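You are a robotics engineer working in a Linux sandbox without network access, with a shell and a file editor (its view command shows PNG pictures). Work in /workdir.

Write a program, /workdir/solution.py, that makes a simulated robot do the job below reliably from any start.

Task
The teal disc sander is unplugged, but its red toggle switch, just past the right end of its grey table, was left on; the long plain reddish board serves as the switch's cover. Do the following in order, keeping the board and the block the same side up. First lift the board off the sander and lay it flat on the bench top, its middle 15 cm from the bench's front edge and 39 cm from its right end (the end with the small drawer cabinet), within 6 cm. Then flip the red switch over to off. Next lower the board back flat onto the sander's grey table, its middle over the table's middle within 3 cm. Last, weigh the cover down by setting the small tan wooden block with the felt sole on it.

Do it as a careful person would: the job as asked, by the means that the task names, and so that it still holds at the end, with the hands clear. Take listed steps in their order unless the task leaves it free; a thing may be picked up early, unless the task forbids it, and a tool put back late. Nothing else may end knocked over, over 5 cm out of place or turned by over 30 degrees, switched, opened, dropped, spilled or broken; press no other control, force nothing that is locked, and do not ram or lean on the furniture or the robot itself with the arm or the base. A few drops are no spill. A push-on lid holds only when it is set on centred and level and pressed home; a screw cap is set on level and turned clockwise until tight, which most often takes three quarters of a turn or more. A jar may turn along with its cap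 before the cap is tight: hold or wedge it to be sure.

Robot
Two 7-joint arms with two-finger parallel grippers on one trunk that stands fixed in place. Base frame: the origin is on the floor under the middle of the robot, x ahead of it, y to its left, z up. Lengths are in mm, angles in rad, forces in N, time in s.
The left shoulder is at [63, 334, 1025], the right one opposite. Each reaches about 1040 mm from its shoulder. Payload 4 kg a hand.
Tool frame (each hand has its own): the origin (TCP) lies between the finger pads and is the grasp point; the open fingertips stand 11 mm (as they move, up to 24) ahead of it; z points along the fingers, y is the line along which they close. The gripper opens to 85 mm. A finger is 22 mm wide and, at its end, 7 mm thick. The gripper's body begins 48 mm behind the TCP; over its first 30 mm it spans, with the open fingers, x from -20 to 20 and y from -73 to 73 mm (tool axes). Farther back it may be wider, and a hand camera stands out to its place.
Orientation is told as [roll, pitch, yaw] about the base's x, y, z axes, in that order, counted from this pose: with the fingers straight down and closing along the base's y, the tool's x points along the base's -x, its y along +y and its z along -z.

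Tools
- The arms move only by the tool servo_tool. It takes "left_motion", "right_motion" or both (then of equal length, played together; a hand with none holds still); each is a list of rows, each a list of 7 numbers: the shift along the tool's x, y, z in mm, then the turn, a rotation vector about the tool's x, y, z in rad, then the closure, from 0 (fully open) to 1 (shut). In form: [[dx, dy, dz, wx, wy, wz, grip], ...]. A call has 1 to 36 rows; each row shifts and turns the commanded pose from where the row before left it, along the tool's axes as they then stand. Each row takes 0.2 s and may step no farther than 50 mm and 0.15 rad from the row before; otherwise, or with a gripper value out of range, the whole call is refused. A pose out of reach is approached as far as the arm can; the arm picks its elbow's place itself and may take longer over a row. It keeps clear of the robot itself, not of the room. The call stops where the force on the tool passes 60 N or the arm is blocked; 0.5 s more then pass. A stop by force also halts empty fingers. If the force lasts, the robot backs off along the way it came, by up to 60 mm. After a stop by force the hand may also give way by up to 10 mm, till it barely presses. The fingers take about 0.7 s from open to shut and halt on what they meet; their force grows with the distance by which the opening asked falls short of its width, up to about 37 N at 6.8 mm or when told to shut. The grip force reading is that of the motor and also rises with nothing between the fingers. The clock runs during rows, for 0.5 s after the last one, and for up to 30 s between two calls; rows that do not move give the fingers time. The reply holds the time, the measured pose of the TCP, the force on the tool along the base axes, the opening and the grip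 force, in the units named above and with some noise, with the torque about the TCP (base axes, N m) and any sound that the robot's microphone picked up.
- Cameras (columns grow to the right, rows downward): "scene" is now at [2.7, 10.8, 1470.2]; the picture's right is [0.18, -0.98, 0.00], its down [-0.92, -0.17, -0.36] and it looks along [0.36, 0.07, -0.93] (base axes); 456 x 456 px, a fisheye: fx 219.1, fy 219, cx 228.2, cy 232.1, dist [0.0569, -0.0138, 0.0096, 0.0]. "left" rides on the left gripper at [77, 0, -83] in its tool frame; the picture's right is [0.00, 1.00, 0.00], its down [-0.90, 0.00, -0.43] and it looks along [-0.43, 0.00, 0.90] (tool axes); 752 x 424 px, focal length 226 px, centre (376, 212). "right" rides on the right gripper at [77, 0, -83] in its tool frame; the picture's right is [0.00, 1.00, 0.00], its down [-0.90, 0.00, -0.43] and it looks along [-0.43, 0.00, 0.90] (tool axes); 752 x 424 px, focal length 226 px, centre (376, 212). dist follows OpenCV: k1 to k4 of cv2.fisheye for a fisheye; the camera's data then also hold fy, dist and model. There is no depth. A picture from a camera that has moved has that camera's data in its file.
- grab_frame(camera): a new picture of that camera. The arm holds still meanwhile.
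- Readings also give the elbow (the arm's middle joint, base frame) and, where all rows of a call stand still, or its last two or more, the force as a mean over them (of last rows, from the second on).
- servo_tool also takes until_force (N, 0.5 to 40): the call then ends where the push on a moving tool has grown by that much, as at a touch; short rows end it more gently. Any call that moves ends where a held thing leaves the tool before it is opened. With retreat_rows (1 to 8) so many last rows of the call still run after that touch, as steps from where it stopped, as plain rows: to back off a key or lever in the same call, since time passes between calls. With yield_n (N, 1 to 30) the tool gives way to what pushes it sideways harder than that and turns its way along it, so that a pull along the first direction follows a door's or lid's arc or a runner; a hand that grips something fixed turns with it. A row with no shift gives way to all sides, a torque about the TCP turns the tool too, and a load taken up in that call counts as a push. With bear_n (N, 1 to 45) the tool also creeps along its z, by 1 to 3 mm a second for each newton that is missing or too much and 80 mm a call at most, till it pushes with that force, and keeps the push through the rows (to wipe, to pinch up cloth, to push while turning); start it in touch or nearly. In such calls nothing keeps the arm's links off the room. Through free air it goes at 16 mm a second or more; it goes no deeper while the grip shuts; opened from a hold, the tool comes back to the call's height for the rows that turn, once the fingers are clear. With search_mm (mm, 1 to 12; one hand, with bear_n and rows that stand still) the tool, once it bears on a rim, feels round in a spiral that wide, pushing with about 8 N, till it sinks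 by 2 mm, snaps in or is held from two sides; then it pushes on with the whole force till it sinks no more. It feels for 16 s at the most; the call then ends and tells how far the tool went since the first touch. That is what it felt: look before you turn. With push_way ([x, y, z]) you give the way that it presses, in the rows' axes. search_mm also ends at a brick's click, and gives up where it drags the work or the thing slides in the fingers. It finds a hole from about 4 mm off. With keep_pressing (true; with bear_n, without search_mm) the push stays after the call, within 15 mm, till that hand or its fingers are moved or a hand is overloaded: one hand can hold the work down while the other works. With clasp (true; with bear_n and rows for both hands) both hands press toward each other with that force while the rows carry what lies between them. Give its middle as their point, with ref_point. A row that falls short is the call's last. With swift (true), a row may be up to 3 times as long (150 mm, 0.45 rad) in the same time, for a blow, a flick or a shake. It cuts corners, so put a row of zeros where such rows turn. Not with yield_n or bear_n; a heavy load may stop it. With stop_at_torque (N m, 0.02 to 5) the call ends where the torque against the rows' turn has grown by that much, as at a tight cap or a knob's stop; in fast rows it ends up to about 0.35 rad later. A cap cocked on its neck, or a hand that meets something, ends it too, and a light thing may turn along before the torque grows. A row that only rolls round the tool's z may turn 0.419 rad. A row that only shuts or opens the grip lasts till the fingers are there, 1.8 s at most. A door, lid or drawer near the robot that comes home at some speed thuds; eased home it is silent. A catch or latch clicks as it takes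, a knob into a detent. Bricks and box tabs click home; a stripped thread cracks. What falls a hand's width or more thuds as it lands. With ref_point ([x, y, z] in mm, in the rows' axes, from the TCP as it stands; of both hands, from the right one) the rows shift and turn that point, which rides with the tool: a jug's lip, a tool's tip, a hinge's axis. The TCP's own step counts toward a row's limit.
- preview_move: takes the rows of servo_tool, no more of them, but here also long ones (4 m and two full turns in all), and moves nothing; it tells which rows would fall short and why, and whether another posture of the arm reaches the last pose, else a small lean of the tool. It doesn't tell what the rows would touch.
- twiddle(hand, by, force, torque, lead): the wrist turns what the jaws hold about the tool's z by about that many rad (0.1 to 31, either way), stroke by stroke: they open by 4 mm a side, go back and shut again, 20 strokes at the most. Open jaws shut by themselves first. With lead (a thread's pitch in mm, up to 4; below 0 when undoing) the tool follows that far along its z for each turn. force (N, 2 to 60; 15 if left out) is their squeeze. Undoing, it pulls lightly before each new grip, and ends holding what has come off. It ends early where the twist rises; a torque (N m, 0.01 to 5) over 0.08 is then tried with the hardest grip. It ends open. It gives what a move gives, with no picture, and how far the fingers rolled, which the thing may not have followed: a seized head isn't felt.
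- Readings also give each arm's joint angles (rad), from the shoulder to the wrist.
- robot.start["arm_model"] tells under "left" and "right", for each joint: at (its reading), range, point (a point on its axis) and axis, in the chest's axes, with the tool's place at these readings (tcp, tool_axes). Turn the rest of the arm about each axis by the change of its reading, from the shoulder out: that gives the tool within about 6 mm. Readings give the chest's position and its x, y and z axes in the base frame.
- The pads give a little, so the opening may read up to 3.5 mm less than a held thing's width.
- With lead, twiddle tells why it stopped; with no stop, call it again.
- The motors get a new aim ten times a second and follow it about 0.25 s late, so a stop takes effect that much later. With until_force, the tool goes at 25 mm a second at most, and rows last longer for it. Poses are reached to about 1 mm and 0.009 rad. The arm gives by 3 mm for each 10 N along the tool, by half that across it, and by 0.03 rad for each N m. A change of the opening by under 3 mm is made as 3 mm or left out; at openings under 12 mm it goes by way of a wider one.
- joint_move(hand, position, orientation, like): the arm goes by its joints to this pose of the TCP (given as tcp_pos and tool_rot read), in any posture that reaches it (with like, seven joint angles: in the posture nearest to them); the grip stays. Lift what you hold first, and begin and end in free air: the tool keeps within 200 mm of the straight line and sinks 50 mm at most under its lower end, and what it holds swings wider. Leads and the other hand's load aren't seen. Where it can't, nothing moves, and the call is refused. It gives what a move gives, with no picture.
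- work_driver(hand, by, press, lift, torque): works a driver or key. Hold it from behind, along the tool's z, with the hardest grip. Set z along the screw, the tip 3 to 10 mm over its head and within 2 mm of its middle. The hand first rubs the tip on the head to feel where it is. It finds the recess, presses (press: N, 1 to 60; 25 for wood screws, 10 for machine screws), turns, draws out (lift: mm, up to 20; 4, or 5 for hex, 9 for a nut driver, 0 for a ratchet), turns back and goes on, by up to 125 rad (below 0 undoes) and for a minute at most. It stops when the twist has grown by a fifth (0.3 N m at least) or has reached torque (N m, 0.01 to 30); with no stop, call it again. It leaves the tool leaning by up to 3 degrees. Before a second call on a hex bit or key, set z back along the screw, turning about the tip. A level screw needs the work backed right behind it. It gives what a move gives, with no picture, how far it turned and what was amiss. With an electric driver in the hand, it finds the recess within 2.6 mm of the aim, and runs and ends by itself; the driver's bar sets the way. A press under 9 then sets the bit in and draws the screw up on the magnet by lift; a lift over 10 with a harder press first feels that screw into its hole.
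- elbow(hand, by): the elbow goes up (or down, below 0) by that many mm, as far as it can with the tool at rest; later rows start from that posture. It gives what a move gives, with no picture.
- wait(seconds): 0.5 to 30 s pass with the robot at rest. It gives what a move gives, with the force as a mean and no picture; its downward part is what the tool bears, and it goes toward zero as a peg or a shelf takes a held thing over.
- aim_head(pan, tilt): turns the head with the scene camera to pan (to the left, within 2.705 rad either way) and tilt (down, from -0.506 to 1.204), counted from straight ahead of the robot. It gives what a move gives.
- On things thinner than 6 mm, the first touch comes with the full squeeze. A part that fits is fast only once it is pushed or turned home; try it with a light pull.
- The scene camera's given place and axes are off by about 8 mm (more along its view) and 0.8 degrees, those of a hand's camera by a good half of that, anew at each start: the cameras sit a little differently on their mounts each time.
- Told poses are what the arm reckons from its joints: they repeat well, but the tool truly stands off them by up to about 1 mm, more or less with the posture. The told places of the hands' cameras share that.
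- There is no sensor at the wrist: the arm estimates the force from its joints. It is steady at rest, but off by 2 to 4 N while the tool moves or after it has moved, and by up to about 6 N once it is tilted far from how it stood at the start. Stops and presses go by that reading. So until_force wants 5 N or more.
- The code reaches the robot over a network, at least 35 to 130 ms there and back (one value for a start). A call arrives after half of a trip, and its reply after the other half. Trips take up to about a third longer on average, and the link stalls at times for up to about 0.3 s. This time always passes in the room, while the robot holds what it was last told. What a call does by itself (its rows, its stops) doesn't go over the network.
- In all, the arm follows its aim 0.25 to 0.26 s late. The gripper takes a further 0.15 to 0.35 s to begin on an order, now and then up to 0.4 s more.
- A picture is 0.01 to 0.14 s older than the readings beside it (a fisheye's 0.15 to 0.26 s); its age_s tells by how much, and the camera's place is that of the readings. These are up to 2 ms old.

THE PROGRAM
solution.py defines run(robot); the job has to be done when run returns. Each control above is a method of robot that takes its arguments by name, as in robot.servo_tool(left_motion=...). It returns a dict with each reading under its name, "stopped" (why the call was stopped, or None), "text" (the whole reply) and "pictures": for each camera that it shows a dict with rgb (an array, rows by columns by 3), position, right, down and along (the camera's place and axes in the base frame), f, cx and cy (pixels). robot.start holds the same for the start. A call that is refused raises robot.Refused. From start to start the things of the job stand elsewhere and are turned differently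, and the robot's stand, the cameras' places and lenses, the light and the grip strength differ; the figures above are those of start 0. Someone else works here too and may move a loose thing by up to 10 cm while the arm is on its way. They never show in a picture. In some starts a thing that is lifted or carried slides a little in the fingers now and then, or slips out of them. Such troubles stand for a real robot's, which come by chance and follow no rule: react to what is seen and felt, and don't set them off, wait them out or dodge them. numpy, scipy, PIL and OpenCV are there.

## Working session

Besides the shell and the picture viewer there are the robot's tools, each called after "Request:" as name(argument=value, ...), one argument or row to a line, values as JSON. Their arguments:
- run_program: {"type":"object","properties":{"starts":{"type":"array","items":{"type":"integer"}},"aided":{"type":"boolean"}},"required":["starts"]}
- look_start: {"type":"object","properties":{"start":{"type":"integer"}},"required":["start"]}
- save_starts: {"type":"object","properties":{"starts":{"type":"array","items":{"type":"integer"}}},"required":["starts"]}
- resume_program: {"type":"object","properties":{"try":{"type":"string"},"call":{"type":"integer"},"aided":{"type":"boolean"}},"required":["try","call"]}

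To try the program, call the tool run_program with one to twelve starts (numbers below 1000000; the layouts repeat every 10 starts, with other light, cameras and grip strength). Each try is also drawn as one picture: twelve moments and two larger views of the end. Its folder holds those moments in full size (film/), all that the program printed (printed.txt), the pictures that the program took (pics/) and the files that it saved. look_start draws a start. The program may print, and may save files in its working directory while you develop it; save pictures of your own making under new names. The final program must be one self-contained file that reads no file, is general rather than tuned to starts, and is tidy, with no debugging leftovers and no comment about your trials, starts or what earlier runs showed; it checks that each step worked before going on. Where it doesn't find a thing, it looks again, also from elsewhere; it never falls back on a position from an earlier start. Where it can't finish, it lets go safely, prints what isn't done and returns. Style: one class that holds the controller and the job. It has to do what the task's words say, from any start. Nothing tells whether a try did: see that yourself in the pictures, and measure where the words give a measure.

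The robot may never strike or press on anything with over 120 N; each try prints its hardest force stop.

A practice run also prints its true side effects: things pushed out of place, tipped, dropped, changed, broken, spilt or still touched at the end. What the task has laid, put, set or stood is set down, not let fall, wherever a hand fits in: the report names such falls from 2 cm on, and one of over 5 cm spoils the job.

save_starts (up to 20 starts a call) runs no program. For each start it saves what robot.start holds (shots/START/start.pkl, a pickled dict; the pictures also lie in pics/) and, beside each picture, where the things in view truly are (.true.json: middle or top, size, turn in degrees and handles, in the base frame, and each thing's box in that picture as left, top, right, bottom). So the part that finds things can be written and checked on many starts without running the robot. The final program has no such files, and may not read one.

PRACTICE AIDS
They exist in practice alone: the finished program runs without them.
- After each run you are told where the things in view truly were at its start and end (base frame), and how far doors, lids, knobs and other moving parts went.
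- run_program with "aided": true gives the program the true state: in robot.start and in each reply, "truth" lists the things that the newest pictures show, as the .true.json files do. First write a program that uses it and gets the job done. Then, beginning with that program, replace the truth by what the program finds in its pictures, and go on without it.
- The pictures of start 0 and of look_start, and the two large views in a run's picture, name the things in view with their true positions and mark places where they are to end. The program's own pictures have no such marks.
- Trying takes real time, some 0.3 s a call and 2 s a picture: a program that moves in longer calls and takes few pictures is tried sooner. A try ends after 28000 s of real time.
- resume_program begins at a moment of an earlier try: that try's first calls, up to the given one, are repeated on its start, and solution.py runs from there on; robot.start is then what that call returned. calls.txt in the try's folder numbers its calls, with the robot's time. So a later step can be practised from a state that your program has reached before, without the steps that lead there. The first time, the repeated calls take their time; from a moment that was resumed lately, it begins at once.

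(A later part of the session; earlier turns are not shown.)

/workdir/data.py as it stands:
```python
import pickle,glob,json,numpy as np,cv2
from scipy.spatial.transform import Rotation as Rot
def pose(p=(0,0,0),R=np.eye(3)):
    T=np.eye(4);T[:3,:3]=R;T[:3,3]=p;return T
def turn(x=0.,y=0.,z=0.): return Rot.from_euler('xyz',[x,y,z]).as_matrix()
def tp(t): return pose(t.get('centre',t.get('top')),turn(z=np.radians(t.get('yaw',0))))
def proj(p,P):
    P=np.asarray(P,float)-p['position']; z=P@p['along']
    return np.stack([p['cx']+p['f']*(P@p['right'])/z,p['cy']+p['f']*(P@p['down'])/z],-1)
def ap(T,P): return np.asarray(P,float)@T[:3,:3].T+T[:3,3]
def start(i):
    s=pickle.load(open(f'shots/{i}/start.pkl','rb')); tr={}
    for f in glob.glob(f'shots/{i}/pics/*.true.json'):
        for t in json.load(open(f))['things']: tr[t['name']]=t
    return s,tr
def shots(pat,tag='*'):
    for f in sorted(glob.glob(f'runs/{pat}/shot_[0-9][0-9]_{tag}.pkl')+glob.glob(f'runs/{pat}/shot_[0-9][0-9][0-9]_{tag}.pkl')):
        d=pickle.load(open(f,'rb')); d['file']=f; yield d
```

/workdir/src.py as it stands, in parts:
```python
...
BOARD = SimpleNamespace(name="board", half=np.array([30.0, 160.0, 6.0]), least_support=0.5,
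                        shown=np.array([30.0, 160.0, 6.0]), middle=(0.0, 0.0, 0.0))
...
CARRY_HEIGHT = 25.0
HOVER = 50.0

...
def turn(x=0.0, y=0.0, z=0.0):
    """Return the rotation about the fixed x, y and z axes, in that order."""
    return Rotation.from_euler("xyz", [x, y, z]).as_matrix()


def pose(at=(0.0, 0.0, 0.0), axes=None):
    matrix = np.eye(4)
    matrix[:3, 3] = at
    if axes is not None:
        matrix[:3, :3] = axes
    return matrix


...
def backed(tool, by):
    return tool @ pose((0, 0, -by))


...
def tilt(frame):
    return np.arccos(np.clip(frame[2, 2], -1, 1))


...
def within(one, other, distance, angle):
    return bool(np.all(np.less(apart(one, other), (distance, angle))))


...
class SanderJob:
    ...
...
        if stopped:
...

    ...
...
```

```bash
                   for guess in self.search(view, TABLE, middle, 260, [heading(self.corner)])
                   if behind(view, self.mask(view, "teal"), moved(guess, motor)).mean() > 0.5]
        support, table = self.best_fit([view], TABLE, guesses, (30, 30, 0, 0, 0, 0.01), 15)
        return table if support > TABLE.least_support else None

    def find_knob(self, view):
        """Return the switch's red knob in the sander's frame, or None."""
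        labels, count = ndimage.label(self.mask(view, "knob") & ~view.blind)
        for blob in sorted((spots_of(labels == 1 + index) for index in range(count)), key=len, reverse=True):
            sight = rays(view, blob.mean(axis=0)[None])
            knob = moved(inv(self.sander), on_plane(view.eye, sight, self.sander[2, 3] + KNOB_HEIGHT))[0]
            if len(blob) > 20 and np.all(np.abs(knob - SWITCH_PIVOT)[:2] < (28, 12)):
                return knob
        return None

    def rests(self, thing):
        """Return the heights of a thing's middle on each of the tops that it may lie flat on."""
        tops = [0.0, TABLE_HEIGHT] + [TABLE_HEIGHT + 2 * BOARD.half[2]] * (thing is BLOCK)
        return self.bench_height + thing.half[2] + np.array(tops)

    def find(self, views, thing, near, radius):
        """Return the pose of the board or the block, flat or askew, that the views bear out, or None."""
        yaws = np.arange(0, np.pi, np.pi / (36 if thing is BOARD else 12))

        def guesses(heights):
            return [guess for height in heights for view in views
                    for guess in self.search(view, thing, (*near[:2], height), radius, yaws)]

        flat_support, flat = self.best_fit(views, thing, guesses(self.rests(thing)), FLAT, 8)
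        if flat_support < 0.85 and len(views) > 1:
            leans = (-0.5, -0.2, 0.2, 0.5) if thing is BOARD else (0.0,)
            askew = [guess @ pose(axes=turn(x=lean))
                     for guess in guesses(self.bench_height + np.array([45, 90])) for lean in leans]
            _, loose = self.best_fit(views, thing, askew, FREE, 30)
            askew = [frame for frame in (flat, loose) if frame is not None]
            support, loose = self.best_fit(views, thing, askew, FREE, 12)
            if support > max(flat_support + 0.1, thing.least_support):
                return loose
        return flat if flat_support > thing.least_support else None

    # ------------------------------------------------------ reach and clearance

    def joints(self, hand, tools):
        """Return the joint angles, elbow up, that put the tool at each of some poses."""
        arm, side = self.arms[hand], SIDES[hand]
        upper, fore, last = arm.links
        wrist = tools[:, :3, 3] - last * tools[:, :3, 2] - arm.shoulder
        span = norm(wrist, axis=1)
        yaw = np.arctan2(wrist[:, 1], wrist[:, 0])
        bend = np.arccos(np.clip((span ** 2 - upper ** 2 - fore ** 2) / (2 * upper * fore), -1, 1))
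        pitch = np.arccos(wrist[:, 2] / span) - np.arctan2(fore * np.sin(bend), upper + fore * np.cos(bend))
        forearm = Rotation.from_euler("ZY", np.c_[yaw, pitch + bend])
        roll, flex, spin = (forearm.inv() * Rotation.from_matrix(tools[:, :3, :3] @ FLANGE)).as_euler("ZYZ").T
        return np.c_[-side * yaw, pitch, np.zeros_like(yaw), bend, side * roll, flex, side * spin]

    def forward(self, hand, joints):
        """Return the tool's pose for each row of joint angles."""
        arm, side = self.arms[hand], SIDES[hand]
        yaw, pitch, _, bend, roll, flex, spin = (joints * (-side, 1, 1, 1, side, 1, side)).T
        upper = Rotation.from_euler("ZY", np.c_[yaw, pitch])
        fore = Rotation.from_euler("ZY", np.c_[yaw, pitch + bend])
        last = fore * Rotation.from_euler("ZYZ", np.c_[roll, flex, spin])
        tools = np.tile(np.eye(4), (len(joints), 1, 1))
        tools[:, :3, :3] = last.as_matrix() @ FLANGE
        tools[:, :3, 3] = arm.shoulder + sum(link.apply((0, 0, length))
                                             for link, length in zip((upper, fore, last), arm.links))
        return tools

    def leeway(self, hand, tools):
        """Return, for each tool pose, the angle that is left to the nearest joint limit."""
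        joints, limits = self.joints(hand, tools), self.arms[hand].limits
        return np.minimum(joints - limits[:, 0], limits[:, 1] - joints).min(axis=1)

    def gap(self, points, boxes):
        """Return, for each set of points, their least distance from the sander and some posed boxes."""
        local = moved(inv(self.sander), points)
        radius = np.hypot(local[..., 1], local[..., 2] - DRUM_AXIS_HEIGHT)
        gaps = [beside_box(local, *box) for box in FIXED_BOXES]
        gaps += [beside_box(moved(inv(frame), points), *box) for frame, box in boxes]
        gaps += [np.maximum(np.maximum(front - local[..., 0], local[..., 0] - back), radius - size)
                 for front, back, size in DRUMS]
        return np.min(gaps, axis=(0, -1))

    def clutter(self, points):
        """Return, for each set of points, how much they seem to lie in other things on the bench."""
        hits, sightings = np.zeros(points.shape[:-1]), 0.5
        for view in self.recent_views:
            if "other" not in view.masks:
                known = np.any([self.mask(view, name) for name in ("bench", "board", "block", "table")], axis=0)
                view.masks["other"] = grown(~grown(known, 7), 17) & ~view.blind
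            hits = hits + behind(view, view.masks["other"], points)
            sightings = sightings + behind(view, ~view.blind, points)
        exposed = (points[..., 2] < self.bench_height + HEADROOM) & (moved(inv(self.corner), points)[..., 0] > 0)
        return (exposed * (hits / sightings) ** 3).mean(axis=-1)

    def strain(self, hand, tools, points, boxes):
        """Return a cost for each tool pose that grows as a joint limit or an obstacle comes near."""
        leeway, gap = self.leeway(hand, tools), self.gap(moved(tools, points), boxes)
        cost = 4 * np.clip(0.35 - leeway, 0, None) + np.clip(20 - gap, 0, None) / 15
        return np.where((leeway > 0.05) & (gap > 3), cost, np.inf)

    # ------------------------------------------------------------------- moving

    def tool(self):
        return pose(self.state[f"{self.hand}_tcp_pos"], turn(*self.state[f"{self.hand}_tool_rot"]) @ DOWN)

    def grip_width(self):
        return self.state[f"{self.hand}_grip_width"]

    def servo(self, steps, **options):
        """Play steps of the tool; return why the robot stopped short, if it did."""
        rows = np.c_[steps, np.full(len(steps), 1 - self.opening[self.hand] / OPEN)].tolist()
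        for first in range(0, len(rows), 36):
            self.state = self.robot.servo_tool(**{f"{self.hand}_motion": rows[first:first + 36]}, **options)
            if self.state["stopped"]:
                return self.state["stopped"]
        return None

    def set_opening(self, opening):
        if opening != self.opening[self.hand]:
            self.opening[self.hand] = opening
            self.servo(np.zeros((2, 6)))

    def move(self, way, step, twist=0.13, **options):
        """Lead the tool through some poses; return why the robot stopped short, if it did."""
        poses = along([self.tool(), *way], step, twist)
        steps = inv(poses[:-1]) @ poses[1:]
        return self.servo(np.c_[steps[:, :3, 3], Rotation.from_matrix(steps[:, :3, :3]).as_rotvec()], **options)

    def go(self, way, step=45.0, twist=0.13, **options):
        """Lead the tool through some poses and make sure that it arrives."""
        stopped = self.move(way, step, twist, **options)
        if stopped:
            raise RuntimeError(f"the {self.hand} arm was stopped: {stopped}")
        if not within(self.tool(), way[-1], 8, 0.06):
            raise RuntimeError(f"the {self.hand} arm fell short of its goal")

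    def travel(self, tool):
        """Take the empty hand to a pose: up from the shoulder, over all that is on the bench, and down."""
        ends = self.joints(self.hand, np.array([self.tool(), tool]))
        points = hand_points(self.opening[self.hand])

        def poses(begin, end):
            return self.forward(self.hand, np.linspace(begin, end, 2 + int(np.abs(end - begin).max() / 0.09)))

        lifts = sorted(itertools.product(np.arange(0, 0.9, 0.08), repeat=2), key=lambda pair: norm(pair))
        for lift in lifts:
            tops = ends - np.outer(lift, np.eye(7)[1])
            across = poses(*tops)
            if moved(across, points)[..., 2].min() > self.bench_height + HEADROOM:
                break
        way = [*poses(ends[0], tops[0])[1:], *across[1:], *poses(tops[1], ends[1])[1:-1], tool]
        self.go(way)

    def park(self, yaw=0.0):
        """Hold the hand high before its shoulder, the camera looking ahead."""
        shoulder, side = self.arms[self.hand].shoulder, SIDES[self.hand]
        ahead = shoulder + turn(z=yaw + 0.15 * side) @ (575, 0, self.bench_height - shoulder[2])
        tool = aimed(ahead, self.bench_height + 470, yaw, 0.56)
        if self.sander is not None:
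            self.travel(tool)
            return
        try:
            self.state = self.robot.joint_move(
                hand=self.hand, position=tool[:3, 3].tolist(), like=self.joints(self.hand, tool[None])[0].tolist(),
                orientation=Rotation.from_matrix(tool[:3, :3] @ DOWN).as_euler("xyz").tolist())
        except self.robot.Refused as refusal:
            raise RuntimeError(f"the {self.hand} arm can't be parked: {refusal}") from refusal

    def look_at(self, point, swing=0.0, slant=0.45, height=365.0, yaw=None):
        """Return a view of a point from as near to the wanted side, slant and height as the arm can."""
        if yaw is None:
            yaw = swing + np.arctan2(*(point - self.arms[self.hand].shoulder)[1::-1])
        changes = np.array(sorted(itertools.product((0, 0.25, -0.25, 0.5, -0.5, 0.9, -0.9),
                                                    (0, 0.15, -0.15, 0.3, 0.45, 0.6)),
                                  key=lambda change: norm(change * np.array([1, 2]))))
        tools = np.array([aimed(point, self.bench_height + height, yaw + more, slant + flatter)
                          for more, flatter in changes])
        lowest = moved(tools, hand_points(OPEN))[..., 2].min(axis=1)
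        tools[:, 2, 3] += np.clip(self.bench_height + HEADROOM + 5 - lowest, 0, None)
        usable = self.leeway(self.hand, tools) > 0.2
        if not usable.any():
            raise RuntimeError(f"the {self.hand} camera can't be aimed there")
        self.travel(tools[usable.argmax()])
        self.set_opening(OPEN)
        view = self.look()
        self.recent_views = self.recent_views[-5:] + [view]
        return view

    def engage(self, hand):
        """Make a hand the working one; the first time, calibrate its camera over the bench."""
        if hand != self.hand:
            self.park()
            self.hand = hand
        if hand in self.mount_error:
            return
        spots = moved(self.sander, [(-20, -280, -TABLE_HEIGHT), (-20, 280, -TABLE_HEIGHT)])
        views = []
        for spot in sorted(spots, key=lambda spot: abs(norm(spot - self.arms[hand].shoulder) - 500)):
            views += [self.look_at(spot, swing, slant, height) for swing, slant, height in
                      ((0, 0.26, 480), (0.9, 0.75, 340), (1.5, -0.15, 360), (-1.5, -0.15, 360), (-0.9, 0.75, 340))]
            if self.calibrate(views):
                return
        self.mount_error[hand] = np.eye(4)

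    def nearest_hand(self, point):
        return min(SIDES, key=lambda hand: norm(point - self.arms[hand].shoulder) - 40 * (hand == self.hand))

    # ------------------------------------------------------- planning a transfer

    @staticmethod
    def grips(thing):
        """Return the ways to hold a thing: the tool's pose in its frame, the widths and a cost."""
        ways = []
        if thing is BOARD:
            for yaw, spot, lean in itertools.product((np.pi / 2, -np.pi / 2), (0, 55, -55, 108, -108, 118, -118),
                                                     (0, 0.15, -0.15, 0.3, -0.3, 0.5, -0.5)):
                tip = (0, spot, 1.5 + 11 * abs(np.sin(lean)) - thing.half[2])
                ways.append((pose(tip, turn(0, lean, yaw) @ DOWN), 0, 2.5 * abs(lean) + (spot / 130) ** 4))
        else:
            for quarter, lean in itertools.product(range(4), np.arange(-12, 12) * np.pi / 12):
                centred = pose(axes=turn(0, lean, quarter * np.pi / 2) @ DOWN)
                ways.append((backed(centred, -6), 1 - quarter % 2, 0.5 * (quarter % 2)))
        return [SimpleNamespace(pose=backed(tip, tip_ahead(2 * thing.half[axis])), axis=axis, cost=cost,
                                width=2 * thing.half[axis], opening=min(OPEN, 2 * thing.half[axis] + 26))
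                for tip, axis, cost in ways]

    def obstacles(self, thing):
        """Return the posed boxes, besides the sander's body, that a carried thing has to miss."""
        boxes = [(self.sander, LEVER_BOX)]
        if thing is BLOCK and BOARD.name in self.seen:
            boxes.append((self.seen[BOARD.name], (-BOARD.half, BOARD.half)))
        return boxes

    def routes(self, thing, begin, end):
        """Return the ways that a thing might be carried, as lists of its poses up to above the end."""
        clear = raised(begin, 10)
        if abs(moved(inv(self.sander), [begin[:3, 3]])[0, 1]) < 200:
            clear[:3, 3] -= 6 * self.sander[:3, 0]
        level = pose(clear[:3, 3], turn(z=heading(begin)) if tilt(begin) < 0.9 else begin[:3, :3])
        front = self.sander @ pose((-50, 190 * np.sign(moved(inv(self.sander), [begin[:3, 3] + end[:3, 3]
                                                                                - self.sander[:3, 3]])[0, 1]), 0))
        turned = next(iter(along([level, end], np.inf, apart(level, end)[1] / 1.9 + 1e-6)[1:]))
        detours = ([], [pose(end[:3, 3], level[:3, :3])], [pose(level[:3, 3], end[:3, :3])],
                   [pose(front[:3, 3], level[:3, :3])], [pose(front[:3, 3], end[:3, :3])],
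                   [pose(front[:3, 3], turned[:3, :3])])
        low = max(begin[2, 3], end[2, 3]) + CARRY_HEIGHT
        high = self.rests(thing)[-1] + CARRY_HEIGHT
        return [[clear, *(raised(stop, height - stop[2, 3]) for stop in (level, *detour, end)),
                 raised(end, CARRY_HEIGHT)] for height in sorted({low, max(low, high)}) for detour in detours]

    def plan(self, thing, begin, goals):
        """Return the easiest hand, grip and route that take a thing to one of some (cost, pose) goals."""
        boxes, body = self.obstacles(thing), box_edges(thing.half, 17 if thing is BOARD else 3)
        ends = np.array([end for _, end in goals])
        resting = moved(raised(ends, 2), body)
        gaps = self.gap(resting, boxes)
        end_costs = (np.array([cost for cost, _ in goals]) + np.clip(20 - gaps, 0, None) / 15
                     + np.where(gaps > 5, 3 * self.clutter(resting), np.inf))
        options = []
        for hand, grip in itertools.product(SIDES, self.grips(thing)):
            points = hand_points(grip.width, grip.opening)
            tools = np.concatenate([begin[None], ends]) @ grip.pose
            if tools[0, 2, 2] > -0.4 or self.leeway(hand, tools[:1]) < 0.05:
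                continue
            costs = np.max([self.strain(hand, backed(tools, by), points, boxes) for by in (0, HOVER)], axis=0)
            if np.isfinite(costs[0]):
                costs += 12 * self.clutter(moved(tools, points)) + 2 * (1 + tools[:, 2, 2])
                failures = sum(hand == other and within(tools[0], tool, 15, 0.2) for other, tool in self.failed_grips)
                costs = costs[0] + costs[1:] + end_costs + grip.cost + failures + 0.5 * (hand != self.hand)
                options += [(cost + 0.2 * apart(begin, end)[1], hand, grip, end)
                            for cost, end in zip(costs, ends) if np.isfinite(cost)]

        best = SimpleNamespace(cost=np.inf)
        for cost, hand, grip, end in sorted(options, key=lambda option: option[0])[:150]:
            if cost >= best.cost:
                break
            points = np.concatenate([hand_points(grip.width), moved(inv(grip.pose), body)])
            for route in self.routes(thing, begin, end):
                tools = along([stop @ grip.pose for stop in route], 20, 0.1)
                strain = self.strain(hand, tools, points, boxes)
                total = cost + strain[2:].max() + 0.004 * len(tools)
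                if total < best.cost:
                    total += 6 * self.clutter(moved(tools[::2], points)).max()
                if total < best.cost:
                    best = SimpleNamespace(cost=total, hand=hand, grip=grip, route=route, end=end)
        return best if np.isfinite(best.cost) else None

    # --------------------------------------------------------- handling a thing

    def locate(self, thing):
        """Return a thing's pose, looking first where it was last seen, then along the bench."""
        spots = [(0, 0), (0, -300), (0, 300)] if thing is BOARD else [(0, 320), (0, 0), (0, -350), (100, 550)]
        spots = list(moved(self.sander, [(x, y, -TABLE_HEIGHT) for x, y in spots]))
        if thing.name in self.seen:
            spots.insert(0, self.seen[thing.name][:3, 3])
        for spot, swing in itertools.product(spots, (0.0,)):
            self.engage(self.nearest_hand(spot))
            views = [self.look_at(spot, swing + side) for side in (0.7, -0.7)]
            frame = self.find(views, thing, spot, 400)
            if frame is not None and norm(frame[:2, 3] - spot[:2]) > 120:
                spot = frame[:3, 3]
                frame = self.find([self.look_at(spot, side) for side in (-0.7, 0.7)], thing, spot, 300)
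            if frame is not None:
                self.seen[thing.name] = frame
                return frame
        raise RuntimeError(f"the {thing.name} is not in sight")

    def look_again(self, thing, frame):
        """Return a thing's pose as seen from close by; raise if it is no longer about there."""
        support, frame = self.best_fit([self.look()], thing, [frame], FLAT, 10)
        if support < thing.least_support:
            raise RuntimeError(f"the {thing.name} is not where it was")
        return frame

    def take(self, thing, frame, grip):
        """Close the fingers on a thing."""
        self.travel(backed(frame @ grip.pose, HOVER))
        self.set_opening(grip.opening)
        frame = self.look_again(thing, frame)
        tool = frame @ grip.pose
        self.go([backed(tool, 35)], 15)
        self.go([tool], 5, until_force=8)
        if not within(self.look_again(thing, frame), frame, 7, 0.12):
            raise RuntimeError(f"the {thing.name} has moved")
        self.set_down_gently.discard(thing.name)
        self.set_opening(0.0)
        if not self.holds(grip):
            raise RuntimeError(f"the fingers did not close squarely on the {thing.name}")

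    def holds(self, grip):
        return self.opening[self.hand] == 0 and abs(self.grip_width() - grip.width) < 4

    def grip_as_seen(self, thing, grip, held):
        """Return the tool's pose in the frame of the thing that it holds, which may have slid."""
        if not self.holds(grip):
            raise RuntimeError(f"the {thing.name} has slipped")
        freedom = np.array([15.0, 15.0, 8.0, 0.0, 0.0, 0.0])
        freedom[3 + grip.axis] = 0.15
        expected = self.tool() @ inv(held)
        support, frame = self.best_fit([self.look()], thing, [expected], freedom, 10)
        if support > thing.least_support and not within(frame, expected, 4, 0.04):
            return inv(frame) @ self.tool()
        return held

    def set_down(self, tool, opening):
        """Lower what the hand holds till it rests, about at a pose of the tool, and let go of it."""
        for _ in range(3):
            before = self.tool()[2, 3]
            stopped = self.move([raised(tool, -30)], 3, until_force=7)
            height = self.tool()[2, 3]
            if not stopped or height < tool[2, 3] + 3 or before - height < 2:
                break
        if not stopped or "force" not in stopped:
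            raise RuntimeError("nothing took the load over")
        self.set_opening(opening)

    def transfer(self, thing, frame, plan):
        """Pick a thing up, carry it along a route and set it down; on trouble, put it back."""
        self.engage(plan.hand)
        grip, held, passed = plan.grip, plan.grip.pose, []
        try:
            self.take(thing, frame, grip)
            passed.append(self.tool())
            self.go([plan.route[0] @ held], 6)
            for stop in plan.route[1:]:
                if not within(self.tool(), stop @ held, 2, 0.02):
                    passed.append(self.tool())
                    self.seen[thing.name] = stop
                    self.go([stop @ held], 25, 0.08)
                    held = self.grip_as_seen(thing, grip, held)
            self.go([raised(plan.end @ held, 15)], 8, 0.05)
            self.set_down(plan.end @ held, grip.opening)
            self.seen[thing.name] = plan.end
            self.set_down_gently.add(thing.name)
        except RuntimeError:
            self.failed_grips.append((self.hand, frame @ grip.pose))
            if passed and self.holds(grip):
                self.seen[thing.name] = frame
                self.move([*passed[:0:-1], raised(passed[0], 10)], 25, 0.08)
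                self.move([raised(passed[0], -15)], 3, until_force=7)
            raise
        finally:
            self.set_opening(grip.opening)
            self.move([backed(self.tool(), HOVER)], 20)

    def attempt(self, step, *arguments):
        """Repeat a step till it reports that it is done; return whether it did."""
        for _ in range(TRIES):
            try:
                if step(*arguments):
                    return True
            except RuntimeError as trouble:
                print(f"Trying again: {trouble}")
        return False

    def bring(self, thing, goals, arrived):
        """Return whether a thing has been set down where it belongs; if not, take it there."""
        frame = self.locate(thing)
        if thing.name in self.set_down_gently and arrived(frame):
            return True
        plan = self.plan(thing, frame, goals) or self.plan(thing, frame, self.stopovers(thing, frame))
        if plan is None:
            raise RuntimeError(f"there is no way to move the {thing.name}")
        self.transfer(thing, frame, plan)
        return False

    def stopovers(self, thing, frame):
        """Return places near a thing from which it may be easier to take than where it is."""
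        side = np.sign(moved(inv(self.sander), [frame[:3, 3]])[0, 1])
        places = [(x, side * y, thing.half[2] - TABLE_HEIGHT) for x in (-60, 0, 60) for y in (200, 270, 340)]
        goals = [self.sander @ pose(place, turn(z=yaw))
                 for place in places for yaw in np.arange(12) * np.pi / 6]
        if thing is BOARD:
            goals += [self.sander @ pose((-20, 0, thing.half[2]), turn(z=yaw)) for yaw in (0, np.pi)]
        return [(0.0, goal) for goal in goals if not within(goal, frame, 20, 0.4)]

    # ------------------------------------------------------------------ the job

    def find_sander(self):
        """Park both arms and find roughly where the sander stands."""
        for yaw in (0.0, -0.8, 0.8):
            sightings = []
            for self.hand in SIDES:
                self.park(yaw)
                sightings.append(self.spot_sander(self.look()))
            self.sander = max(sightings, key=lambda sighting: sighting[0])[1]
            if self.sander is not None:
                return True
        return False

    def survey(self):
        """Measure the bench's corner and the sander's table."""
        self.engage(self.nearest_hand(moved(self.sander, [(0, -120, 0)])[0]))
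        corner = table = None
        for x, y in ((60, -120), (60, -280), (0, 0), (120, -420), (120, 60)):
            spot = moved(self.sander, [(x, y, -TABLE_HEIGHT)])[0]
            view = self.look_at(spot, slant=AIM_BELOW, height=450, yaw=heading(self.sander))
            if corner is None:
                self.corner = corner = self.find_corner(view)
            if corner is not None:
                table = self.find_table(view)
            if table is not None:
                self.sander = table
                return True
        return False

    def lay_board_aside(self):
        place = self.corner @ pose((*ASIDE, BOARD.half[2]))
        goals = [(0.0, place @ pose(axes=turn(z=yaw))) for yaw in np.arange(24) * np.pi / 12]
        return self.bring(BOARD, goals, lambda board: tilt(board) < 0.05 and within(board, place, 35, np.inf))

    def switch_off(self):
        """Return whether the switch shows off; if not, push its knob toward the front with shut fingers."""
        spot = moved(self.sander, [SWITCH_PIVOT])[0]
        self.engage(self.nearest_hand(spot))
        for swing in (0.0, 0.8, -0.8):
            knob = self.find_knob(self.look_at(spot, slant=0.15, yaw=heading(self.sander) + swing))
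            if knob is not None:
                break
        else:
            raise RuntimeError("the switch is not in sight")
        if knob[0] < SWITCH_PIVOT[0] - 5:
            return True

        tips = [knob + offset for offset in ((27, 0, 50), (27, 0, -8), (-8, 0, -8))]
        turns = itertools.product((0, 0.15, -0.15), (0, 0.2, -0.2, 0.4, -0.4),
                                  np.add.outer((np.pi / 2, -np.pi / 2), (0, 0.3, -0.3)).ravel())
        strokes = [np.array([backed(self.sander @ pose(tip, turn(*angles) @ DOWN), tip_ahead(0)) for tip in tips])
                   for angles in turns]
        costs = [self.strain(self.hand, stroke, hand_points(0), []).max() + 1 + stroke[0, 2, 2]
                 + 1 - abs(stroke[0, :3, 1] @ self.sander[:3, 0]) for stroke in strokes]
        if not np.isfinite(min(costs)):
            raise RuntimeError("the switch is out of reach")
        above, beside, over = strokes[np.argmin(costs)]
        self.set_opening(0.0)
        self.travel(above)
        try:
            self.go([beside], 5, until_force=8)
            self.move([over], 3, until_force=35)
            self.move([raised(along([over, beside], 7, 1)[1], 4)], 5)
        finally:
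            self.move([raised(self.tool(), 55)], 15)
        return False

    def covers(self, board):
        offset = moved(inv(self.sander), [board[:3, 3]])[0] - (0, 0, BOARD.half[2])
        return tilt(board) < 0.05 and norm(offset) < 18 and abs(board[:3, 1] @ self.sander[:3, 1]) > 0.98

    def cover_switch(self):
        goals = [(0.0, self.sander @ pose((-2, 0, BOARD.half[2]), turn(z=yaw))) for yaw in (0, np.pi)]
        return self.bring(BOARD, goals, self.covers)

    def weighs_down(self, block):
        offset = moved(inv(self.seen[BOARD.name]), [block[:3, 3]])[0] - (0, 0, BOARD.half[2] + BLOCK.half[2])
        return tilt(block) < 0.1 and np.all(np.abs(offset) < (15, 70, 6))

    def weigh_down(self):
        board = self.seen[BOARD.name]
        goals = [(abs(y) / 80, board @ pose((0, y, BOARD.half[2] + BLOCK.half[2]), turn(z=yaw)))
                 for y in (0, 40, -40) for yaw in np.arange(16) * np.pi / 8]
        return self.bring(BLOCK, goals, self.weighs_down)

    def run(self):
        steps = [("finding the sander", self.find_sander),
                 ("measuring the bench and the sander's table", self.survey),
                 ("laying the board on the bench", self.lay_board_aside),
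                 ("flipping the switch to off", self.switch_off),
                 ("laying the board back on the sander's table", self.cover_switch),
                 ("setting the block on the board", self.weigh_down)]
        while steps and self.attempt(steps[0][1]):
            steps.pop(0)
        if self.sander is not None:
            self.attempt(lambda: self.park() or True)
        print("Not done: " + "; ".join(name for name, _ in steps) if steps else "The job is done.")


def run(robot):
    SanderJob(robot).run()
E
cat > dev.py <<'E'


# ---- development wrapper
import pickle as _pk, time as _time, sys as _sys
np.set_printoptions(precision=1, suppress=True, linewidth=200)
class Dev(SanderJob):
    n = 0
    def log(s, *a): print(f"{s.state['clock']:5.0f}", *a)
    def loc(s, T):
        if T is None: return 'None'
        D = inv(s.sander) @ T
        return f"({D[0,3]:.1f},{D[1,3]:.1f},{D[2,3]:.1f} y{np.degrees(heading(D)):.1f} t{np.degrees(tilt(D)):.1f})"
    def look(s):
        r = s.robot.grab_frame(camera=s.hand); real = s.robot
        s.robot = SimpleNamespace(grab_frame=lambda camera: r)
        try: v = SanderJob.look(s)
        finally: s.robot = real
        f = _sys._getframe(1); tag = f.f_code.co_name + '-' + f.f_back.f_code.co_name.strip('<>')
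        if f.f_back.f_code.co_name[0] == '<': tag += '-' + f.f_back.f_back.f_code.co_name
        _pk.dump(dict(pic=r['pictures'][s.hand], cam=s.hand, tag=tag, truth={t['name']: t for t in r.get('truth') or []}, state={k: x for k, x in s.state.items() if k not in ('pictures', 'arm_model')},
                      mem={k: getattr(s, k) for k in ('bench_tint', 'mount_error', 'bench_height', 'corner', 'sander', 'seen', 'opening')}), open(f'shot_{s.n:03d}_{tag}.pkl', 'wb'))
        s.n += 1
        return v
    def servo(s, steps, **k):
        r = SanderJob.servo(s, steps, **k)
        snd = [l for l in s.state['text'].split('\n') if 'heard' in l]
        if r or snd: s.log('  servo', (r or '')[:50], snd, 'F', s.state[s.hand + '_wrist_force'], 'w', s.grip_width(), s.loc(s.tool())[:22])
        return r
    def go(s, way, *a, **k):
        try: SanderJob.go(s, way, *a, **k)
        finally:
            d, t = apart(s.tool(), way[-1]); q = np.array(s.state[s.hand + '_joint angles'])
            if d > 3 or t > .025 or abs(q[2]) > .5: s.log(f'  go err {d:.1f} {t:.3f}', q.round(2).tolist(), s.joints(s.hand, way[-1][None])[0].round(2).tolist())
    def calibrate(s, views):
        r = SanderJob.calibrate(s, views); E = s.mount_error.get(s.hand, np.eye(4))
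        s.log('calib', s.hand, r, E[:3, 3], np.degrees(Rotation.from_matrix(E[:3, :3]).as_rotvec()).round(2).tolist(), round(s.bench_height, 1)); return r
    def survey(s):
        r = SanderJob.survey(s); s.log('survey', r, s.sander[:3, 3], round(np.degrees(heading(s.sander)), 2), 'corner', s.loc(s.corner)); return r
    def find(s, views, thing, near, radius):
        t = _time.process_time(); r = SanderJob.find(s, views, thing, near, radius)
        s.log(f'#{s.n-1} find', thing.name, s.loc(r), '' if r is None else f'{s.support(views, thing, r):.2f}', f'{_time.process_time()-t:.1f}s'); return r
    def best_fit(s, views, thing, guesses, freedom, slack):
        r = SanderJob.best_fit(s, views, thing, guesses, freedom, slack); who = _sys._getframe(1).f_code.co_name
        if who != 'find' and r[1] is not None:
            D = inv(guesses[0]) @ r[1]; s.log(f' #{s.n-1}', who, f'{r[0]:.2f}', D[:3, 3], np.degrees(Rotation.from_matrix(D[:3, :3]).as_rotvec()))
        return r
    def find_knob(s, view):
        r = SanderJob.find_knob(s, view); s.log(f'#{s.n-1} knob', r); return r
    def plan(s, thing, begin, goals):
        t = _time.process_time(); r = SanderJob.plan(s, thing, begin, goals)
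        if r is None: s.log('plan None')
        else:
            G = r.grip.pose; s.log('plan', r.hand, f'c{r.cost:.2f} grip', G[:3, 3], 'cam', G[:3, 0].round(2).tolist(), 'stops', len(r.route), s.loc(r.end), f'{_time.process_time()-t:.1f}s')
        return r
def run(robot):
    Dev(robot).run()
E
cat > mk.sh <<'E'
cat src.py dev.py > solution.py
E
sh mk.sh
cat > t2.py <<'E'
from data import *
import solution as S, time, sys
from types import SimpleNamespace as NS
for i in range(10):
    s,tr=start(i); J=S.Dev(NS(start=s))
    import glob,json
    if 'sander table' not in tr or 'plain mahogany board' not in tr: print(i,'missing',list(tr)); continue
    J.sander=tp(tr['sander table']); J.corner=J.sander@pose((-160,-650,-130)); J.hand=J.nearest_hand(J.sander@[0,-120,0,1]@np.eye(4)[:,:3])
    B=tp(tr['plain mahogany board']); print(i,J.hand,round(np.degrees(S.heading(J.sander))),J.loc(B))
    T=np.array([S.aimed(B[:3,3],1300,S.heading(J.sander),.4)]); assert np.abs(J.forward(J.hand,J.joints(J.hand,T))-T).max()<1e-6
    place=J.corner@pose((*S.ASIDE,6)); p=J.plan(S.BOARD,B,[(0.,place@pose(R=turn(z=y))) for y in np.arange(24)*np.pi/12])
    if p: q=J.plan(S.BOARD,p.end,[(0.,J.sander@pose((-2,0,6),turn(z=y))) for y in (0,np.pi)])
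    if 'felt polishing block' in tr:
        J.seen['board']=b=J.sander@pose((-2,0,6)); L=tp(tr['felt polishing block']); J.hand=J.nearest_hand(L[:3,3]); print('   block',J.loc(L))
        J.plan(S.BLOCK,L,[(abs(y)/80,b@pose((0,y,20),turn(z=yaw))) for y in (0,40,-40) for yaw in np.arange(16)*np.pi/8])
E
python3 t2.py
```

```text
0 right 0 (-32.0,-3.0,6.0 y0.0 t0.0)
    0 plan right c0.42 grip [ 0.   0.  14.7] cam [-0.0, -1.0, 0.0] stops 4 (-10.0,-260.0,-124.0 y45.0 t0.0) 1.0s
    0 plan right c0.95 grip [   0.  -118.    14.7] cam [-0.0, -1.0, 0.0] stops 4 (-2.0,0.0,6.0 y0.0 t0.0) 0.3s
   block (154.0,350.0,-116.0 y-60.0 t0.0)
    0 plan left c0.80 grip [-7.9  0.  13.7] cam [0.87, -0.0, 0.5] stops 5 (-2.0,0.0,26.0 y-22.5 t0.0) 0.8s
1 right -45 (25.5,-4.2,6.0 y0.0 t0.0)
    0 plan right c1.24 grip [   0.  -118.    14.7] cam [-0.0, -1.0, 0.0] stops 5 (-10.0,-260.0,-124.0 y45.0 t0.0) 1.1s
    0 plan right c0.92 grip [   0.  -118.    14.7] cam [-0.0, -1.0, 0.0] stops 4 (-2.0,0.0,6.0 y0.0 t0.0) 0.3s
   block (71.4,416.5,-116.0 y179.0 t0.0)
    0 plan right c0.27 grip [ 4.1  0.  15.3] cam [-0.97, 0.0, 0.26] stops 5 (-2.0,0.0,26.0 y180.0 t0.0) 0.6s
2 right -45 (13.4,3.5,6.0 y0.0 t0.0)
    0 plan right c1.11 grip [   0.  -118.    14.7] cam [-0.0, -1.0, 0.0] stops 5 (-10.0,-260.0,-124.0 y45.0 t0.0) 0.8s
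    0 plan right c0.92 grip [   0.  -118.    14.7] cam [-0.0, -1.0, 0.0] stops 4 (-2.0,-0.0,6.0 y0.0 t0.0) 0.3s
   block (-133.6,296.3,-116.0 y-133.0 t0.0)
    0 plan right c0.27 grip [ 0.   0.  15.9] cam [-1.0, 0.0, 0.0] stops 4 (-2.0,-0.0,26.0 y180.0 t0.0) 0.7s
3 left 45 (-22.6,1.4,6.0 y-0.0 t0.0)
    0 plan left c0.87 grip [  0.  108.   14.7] cam [-0.0, -1.0, 0.0] stops 4 (-10.0,-260.0,-124.0 y60.0 t0.0) 0.7s
    0 plan left c1.15 grip [  0.  118.   14.7] cam [-0.0, -1.0, 0.0] stops 5 (-2.0,0.0,6.0 y-0.0 t0.0) 0.5s
   block (-25.5,391.7,-116.0 y-81.0 t0.0)
    0 plan left c0.40 grip [ 0.   0.  15.9] cam [1.0, -0.0, 0.0] stops 4 (-2.0,0.0,26.0 y-0.0 t0.0) 0.6s
4 right 0 (20.0,1.0,6.0 y0.0 t0.0)
    0 plan right c2.50 grip [   0.  -108.    14.7] cam [-0.0, 1.0, 0.0] stops 5 (-10.0,-260.0,-124.0 y-75.0 t0.0) 3.0s
    0 plan right c2.15 grip [   0.  -108.    14.7] cam [-0.0, 1.0, 0.0] stops 5 (-2.0,0.0,6.0 y0.0 t0.0) 0.7s
   block (38.0,418.0,-116.0 y-175.0 t0.0)
    0 plan left c0.36 grip [ 4.1  0.  15.3] cam [-0.97, 0.0, 0.26] stops 5 (-2.0,0.0,26.0 y157.5 t0.0) 0.4s
5 right 0 (6.0,-4.0,6.0 y0.0 t0.0)
    0 plan right c0.92 grip [   0.  -118.    14.7] cam [-0.0, -1.0, 0.0] stops 4 (-10.0,-260.0,-124.0 y45.0 t0.0) 0.9s
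    0 plan right c0.92 grip [   0.  -118.    14.7] cam [-0.0, -1.0, 0.0] stops 4 (-2.0,0.0,6.0 y0.0 t0.0) 0.3s
   block (115.0,306.0,-116.0 y34.0 t0.0)
    0 plan left c0.30 grip [-4.1  0.  15.3] cam [-0.97, 0.0, -0.26] stops 5 (-2.0,0.0,26.0 y22.5 t0.0) 0.5s
6 left 45 (7.8,-3.5,6.0 y-0.0 t0.0)
    0 plan left c1.45 grip [  0.  120.9  16.1] cam [-0.0, -0.99, 0.15] stops 5 (-10.0,-260.0,-124.0 y60.0 t0.0) 1.8s
    0 plan left c1.15 grip [  0.  118.   14.7] cam [-0.0, -1.0, 0.0] stops 5 (-2.0,0.0,6.0 y-0.0 t0.0) 0.5s
   block (159.1,306.2,-116.0 y-148.0 t0.0)
    0 plan left c0.24 grip [ 0.   0.  15.9] cam [1.0, -0.0, 0.0] stops 5 (-2.0,0.0,26.0 y180.0 t0.0) 0.5s
7 right 0 (28.0,0.0,6.0 y0.0 t0.0)
    0 plan right c2.62 grip [   0.  -110.9   16.1] cam [-0.0, 0.99, 0.15] stops 5 (-10.0,-260.0,-124.0 y-75.0 t0.0) 2.1s
    0 plan right c2.15 grip [   0.  -108.    14.7] cam [-0.0, 1.0, 0.0] stops 5 (-2.0,0.0,6.0 y0.0 t0.0) 0.7s
   block (-122.0,436.0,-116.0 y-58.0 t0.0)
    0 plan left c0.39 grip [-4.1  0.  15.3] cam [0.97, -0.0, 0.26] stops 4 (-2.0,0.0,26.0 y-22.5 t0.0) 0.5s
8 right -45 (27.6,2.1,6.0 y0.0 t0.0)
    0 plan right c1.51 grip [   0.  -118.    14.7] cam [-0.0, -1.0, 0.0] stops 5 (-10.0,-260.0,-124.0 y45.0 t0.0) 1.8s
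    0 plan right c0.92 grip [   0.  -118.    14.7] cam [-0.0, -1.0, 0.0] stops 4 (-2.0,0.0,6.0 y0.0 t0.0) 0.3s
   block (200.8,374.8,-116.0 y-78.0 t0.0)
    0 plan right c0.90 grip [-0.  -3.  11.3] cam [-0.0, -0.97, -0.26] stops 5 (-2.0,0.0,26.0 y-112.5 t0.0) 0.4s
9 right 0 (28.0,-2.0,6.0 y0.0 t0.0)
    0 plan right c2.52 grip [  -0.  -110.9   16.1] cam [-0.0, -0.99, -0.15] stops 5 (-10.0,-260.0,-124.0 y-75.0 t0.0) 2.8s
    0 plan right c2.13 grip [   0.  -118.    14.7] cam [-0.0, 1.0, 0.0] stops 5 (-2.0,0.0,6.0 y0.0 t0.0) 0.7s
   block (85.0,281.0,-116.0 y58.0 t0.0)
    0 plan left c1.22 grip [ 0.   5.9 10.2] cam [-0.0, -0.87, 0.5] stops 5 (-2.0,0.0,26.0 y67.5 t0.0) 0.5s
```

```bash
cd /workdir && python3 - <<'E'
s=open('src.py').read()
s=s.replace("HOVER = 50.0","HOVER = 35.0")
s=s.replace("""        self.go([backed(tool, 35)], 15)
        self.go([tool], 5, until_force=8)""","""        self.go([backed(tool, HOVER - 5)], 15)
        self.go([tool], 5, until_force=8)""")
s=s.replace("cost = 4 * np.clip(0.35 - leeway, 0, None) + np.clip(20 - gap, 0, None) / 15","cost = 4 * np.clip(0.35 - leeway, 0, None) + (np.clip(20 - gap, 0, None) / 10) ** 2")
s=s.replace("""        goals = [(0.0, place @ pose(axes=turn(z=yaw))) for yaw in np.arange(24) * np.pi / 12]
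        return self.bring(BOARD, goals, lambda board: tilt(board) < 0.05 and within(board, place, 35, np.inf))""",
"""        goals = [(norm(shift) / 60, place @ pose(shift, turn(z=yaw)))
                 for shift in ((0, 0, 0), (-22, -10, 0)) for yaw in np.arange(24) * np.pi / 12]
        return self.bring(BOARD, goals, lambda board: tilt(board) < 0.05 and within(board, place, 45, np.inf))""")
open('src.py','w').write(s)
s=open('t2.py').read()
s=s.replace("[(0.,place@pose(R=turn(z=y))) for y in np.arange(24)*np.pi/12]","[(np.linalg.norm(d)/60,place@pose(d,R=turn(z=y))) for d in ((0,0,0),(-22,-10,0)) for y in np.arange(24)*np.pi/12]")
open('t2.py','w').write(s)
E
sh mk.sh; python3 t2.py | grep -v block | cut -c1-130
```

```text
0 right 0 (-32.0,-3.0,6.0 y0.0 t0.0)
    0 plan right c0.31 grip [ 0.   0.  14.7] cam [-0.0, -1.0, 0.0] stops 4 (-10.0,-260.0,-124.0 y45.0 t0.0) 1.8s
    0 plan right c0.95 grip [   0.  -118.    14.7] cam [-0.0, -1.0, 0.0] stops 4 (-2.0,0.0,6.0 y0.0 t0.0) 0.3s
    0 plan left c0.78 grip [-7.9  0.  13.7] cam [0.87, -0.0, 0.5] stops 5 (-2.0,0.0,26.0 y-45.0 t0.0) 0.7s
1 right -45 (25.5,-4.2,6.0 y0.0 t0.0)
    0 plan right c1.15 grip [   0.  -118.    14.7] cam [-0.0, -1.0, 0.0] stops 5 (-10.0,-260.0,-124.0 y45.0 t0.0) 1.4s
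    0 plan right c0.92 grip [   0.  -118.    14.7] cam [-0.0, -1.0, 0.0] stops 4 (-2.0,0.0,6.0 y0.0 t0.0) 0.2s
    0 plan right c0.27 grip [ 4.1  0.  15.3] cam [-0.97, 0.0, 0.26] stops 5 (-2.0,0.0,26.0 y180.0 t0.0) 0.6s
2 right -45 (13.4,3.5,6.0 y0.0 t0.0)
    0 plan right c1.00 grip [   0.  -118.    14.7] cam [-0.0, -1.0, 0.0] stops 5 (-10.0,-260.0,-124.0 y45.0 t0.0) 1.1s
    0 plan right c0.92 grip [   0.  -118.    14.7] cam [-0.0, -1.0, 0.0] stops 4 (-2.0,-0.0,6.0 y0.0 t0.0) 0.3s
    0 plan right c0.27 grip [ 0.   0.  15.9] cam [-1.0, 0.0, 0.0] stops 4 (-2.0,-0.0,26.0 y180.0 t0.0) 0.8s
3 left 45 (-22.6,1.4,6.0 y-0.0 t0.0)
    0 plan left c0.80 grip [  0.  108.   14.7] cam [-0.0, -1.0, 0.0] stops 4 (-10.0,-260.0,-124.0 y60.0 t0.0) 1.2s
    0 plan left c1.06 grip [  0.  118.   14.7] cam [-0.0, -1.0, 0.0] stops 5 (-2.0,0.0,6.0 y-0.0 t0.0) 0.3s
    0 plan left c0.40 grip [ 0.   0.  15.9] cam [1.0, -0.0, 0.0] stops 4 (-2.0,0.0,26.0 y-0.0 t0.0) 0.6s
4 right 0 (20.0,1.0,6.0 y0.0 t0.0)
    0 plan right c1.86 grip [   0.  -118.    14.7] cam [-0.0, -1.0, 0.0] stops 5 (-32.0,-270.0,-124.0 y30.0 t0.0) 2.3s
    0 plan right c1.10 grip [   0.  -118.    14.7] cam [-0.0, -1.0, 0.0] stops 4 (-2.0,0.0,6.0 y0.0 t0.0) 0.4s
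    0 plan left c0.36 grip [ 4.1  0.  15.3] cam [-0.97, 0.0, 0.26] stops 5 (-2.0,0.0,26.0 y157.5 t0.0) 0.4s
5 right 0 (6.0,-4.0,6.0 y0.0 t0.0)
    0 plan right c0.87 grip [   0.  -108.    14.7] cam [-0.0, -1.0, 0.0] stops 4 (-10.0,-260.0,-124.0 y45.0 t0.0) 1.3s
    0 plan right c0.92 grip [   0.  -118.    14.7] cam [-0.0, -1.0, 0.0] stops 4 (-2.0,0.0,6.0 y0.0 t0.0) 0.3s
    0 plan left c0.30 grip [-4.1  0.  15.3] cam [-0.97, 0.0, -0.26] stops 5 (-2.0,0.0,26.0 y22.5 t0.0) 0.5s
6 left 45 (7.8,-3.5,6.0 y-0.0 t0.0)
    0 plan left c1.33 grip [  0.  118.   14.7] cam [-0.0, -1.0, 0.0] stops 5 (-10.0,-260.0,-124.0 y60.0 t0.0) 2.3s
    0 plan left c1.06 grip [  0.  118.   14.7] cam [-0.0, -1.0, 0.0] stops 5 (-2.0,0.0,6.0 y-0.0 t0.0) 0.3s
    0 plan left c0.24 grip [ 0.   0.  15.9] cam [1.0, -0.0, 0.0] stops 5 (-2.0,0.0,26.0 y180.0 t0.0) 0.6s
7 right 0 (28.0,0.0,6.0 y0.0 t0.0)
    0 plan right c2.57 grip [   0.  -118.    14.7] cam [-0.0, -1.0, 0.0] stops 5 (-32.0,-270.0,-124.0 y30.0 t0.0) 4.7s
    0 plan right c1.10 grip [   0.  -118.    14.7] cam [-0.0, 1.0, 0.0] stops 4 (-2.0,0.0,6.0 y0.0 t0.0) 0.4s
    0 plan left c0.39 grip [-4.1  0.  15.3] cam [0.97, -0.0, 0.26] stops 4 (-2.0,0.0,26.0 y-22.5 t0.0) 0.5s
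8 right -45 (27.6,2.1,6.0 y0.0 t0.0)
    0 plan right c1.47 grip [   0.  -118.    14.7] cam [-0.0, -1.0, 0.0] stops 5 (-10.0,-260.0,-124.0 y45.0 t0.0) 2.6s
    0 plan right c0.92 grip [   0.  -118.    14.7] cam [-0.0, -1.0, 0.0] stops 4 (-2.0,0.0,6.0 y0.0 t0.0) 0.3s
    0 plan right c0.90 grip [-0.  -3.  11.3] cam [-0.0, -0.97, -0.26] stops 5 (-2.0,0.0,26.0 y-112.5 t0.0) 0.5s
9 right 0 (28.0,-2.0,6.0 y0.0 t0.0)
    0 plan right c2.12 grip [   0.  -108.    14.7] cam [-0.0, -1.0, 0.0] stops 5 (-32.0,-270.0,-124.0 y30.0 t0.0) 3.5s
    0 plan right c1.18 grip [   0.  -118.    14.7] cam [-0.0, -1.0, 0.0] stops 4 (-2.0,0.0,6.0 y0.0 t0.0) 0.4s
    0 plan left c1.22 grip [ 0.   5.9 10.2] cam [-0.0, -0.87, 0.5] stops 5 (-2.0,0.0,26.0 y67.5 t0.0) 0.6s
```

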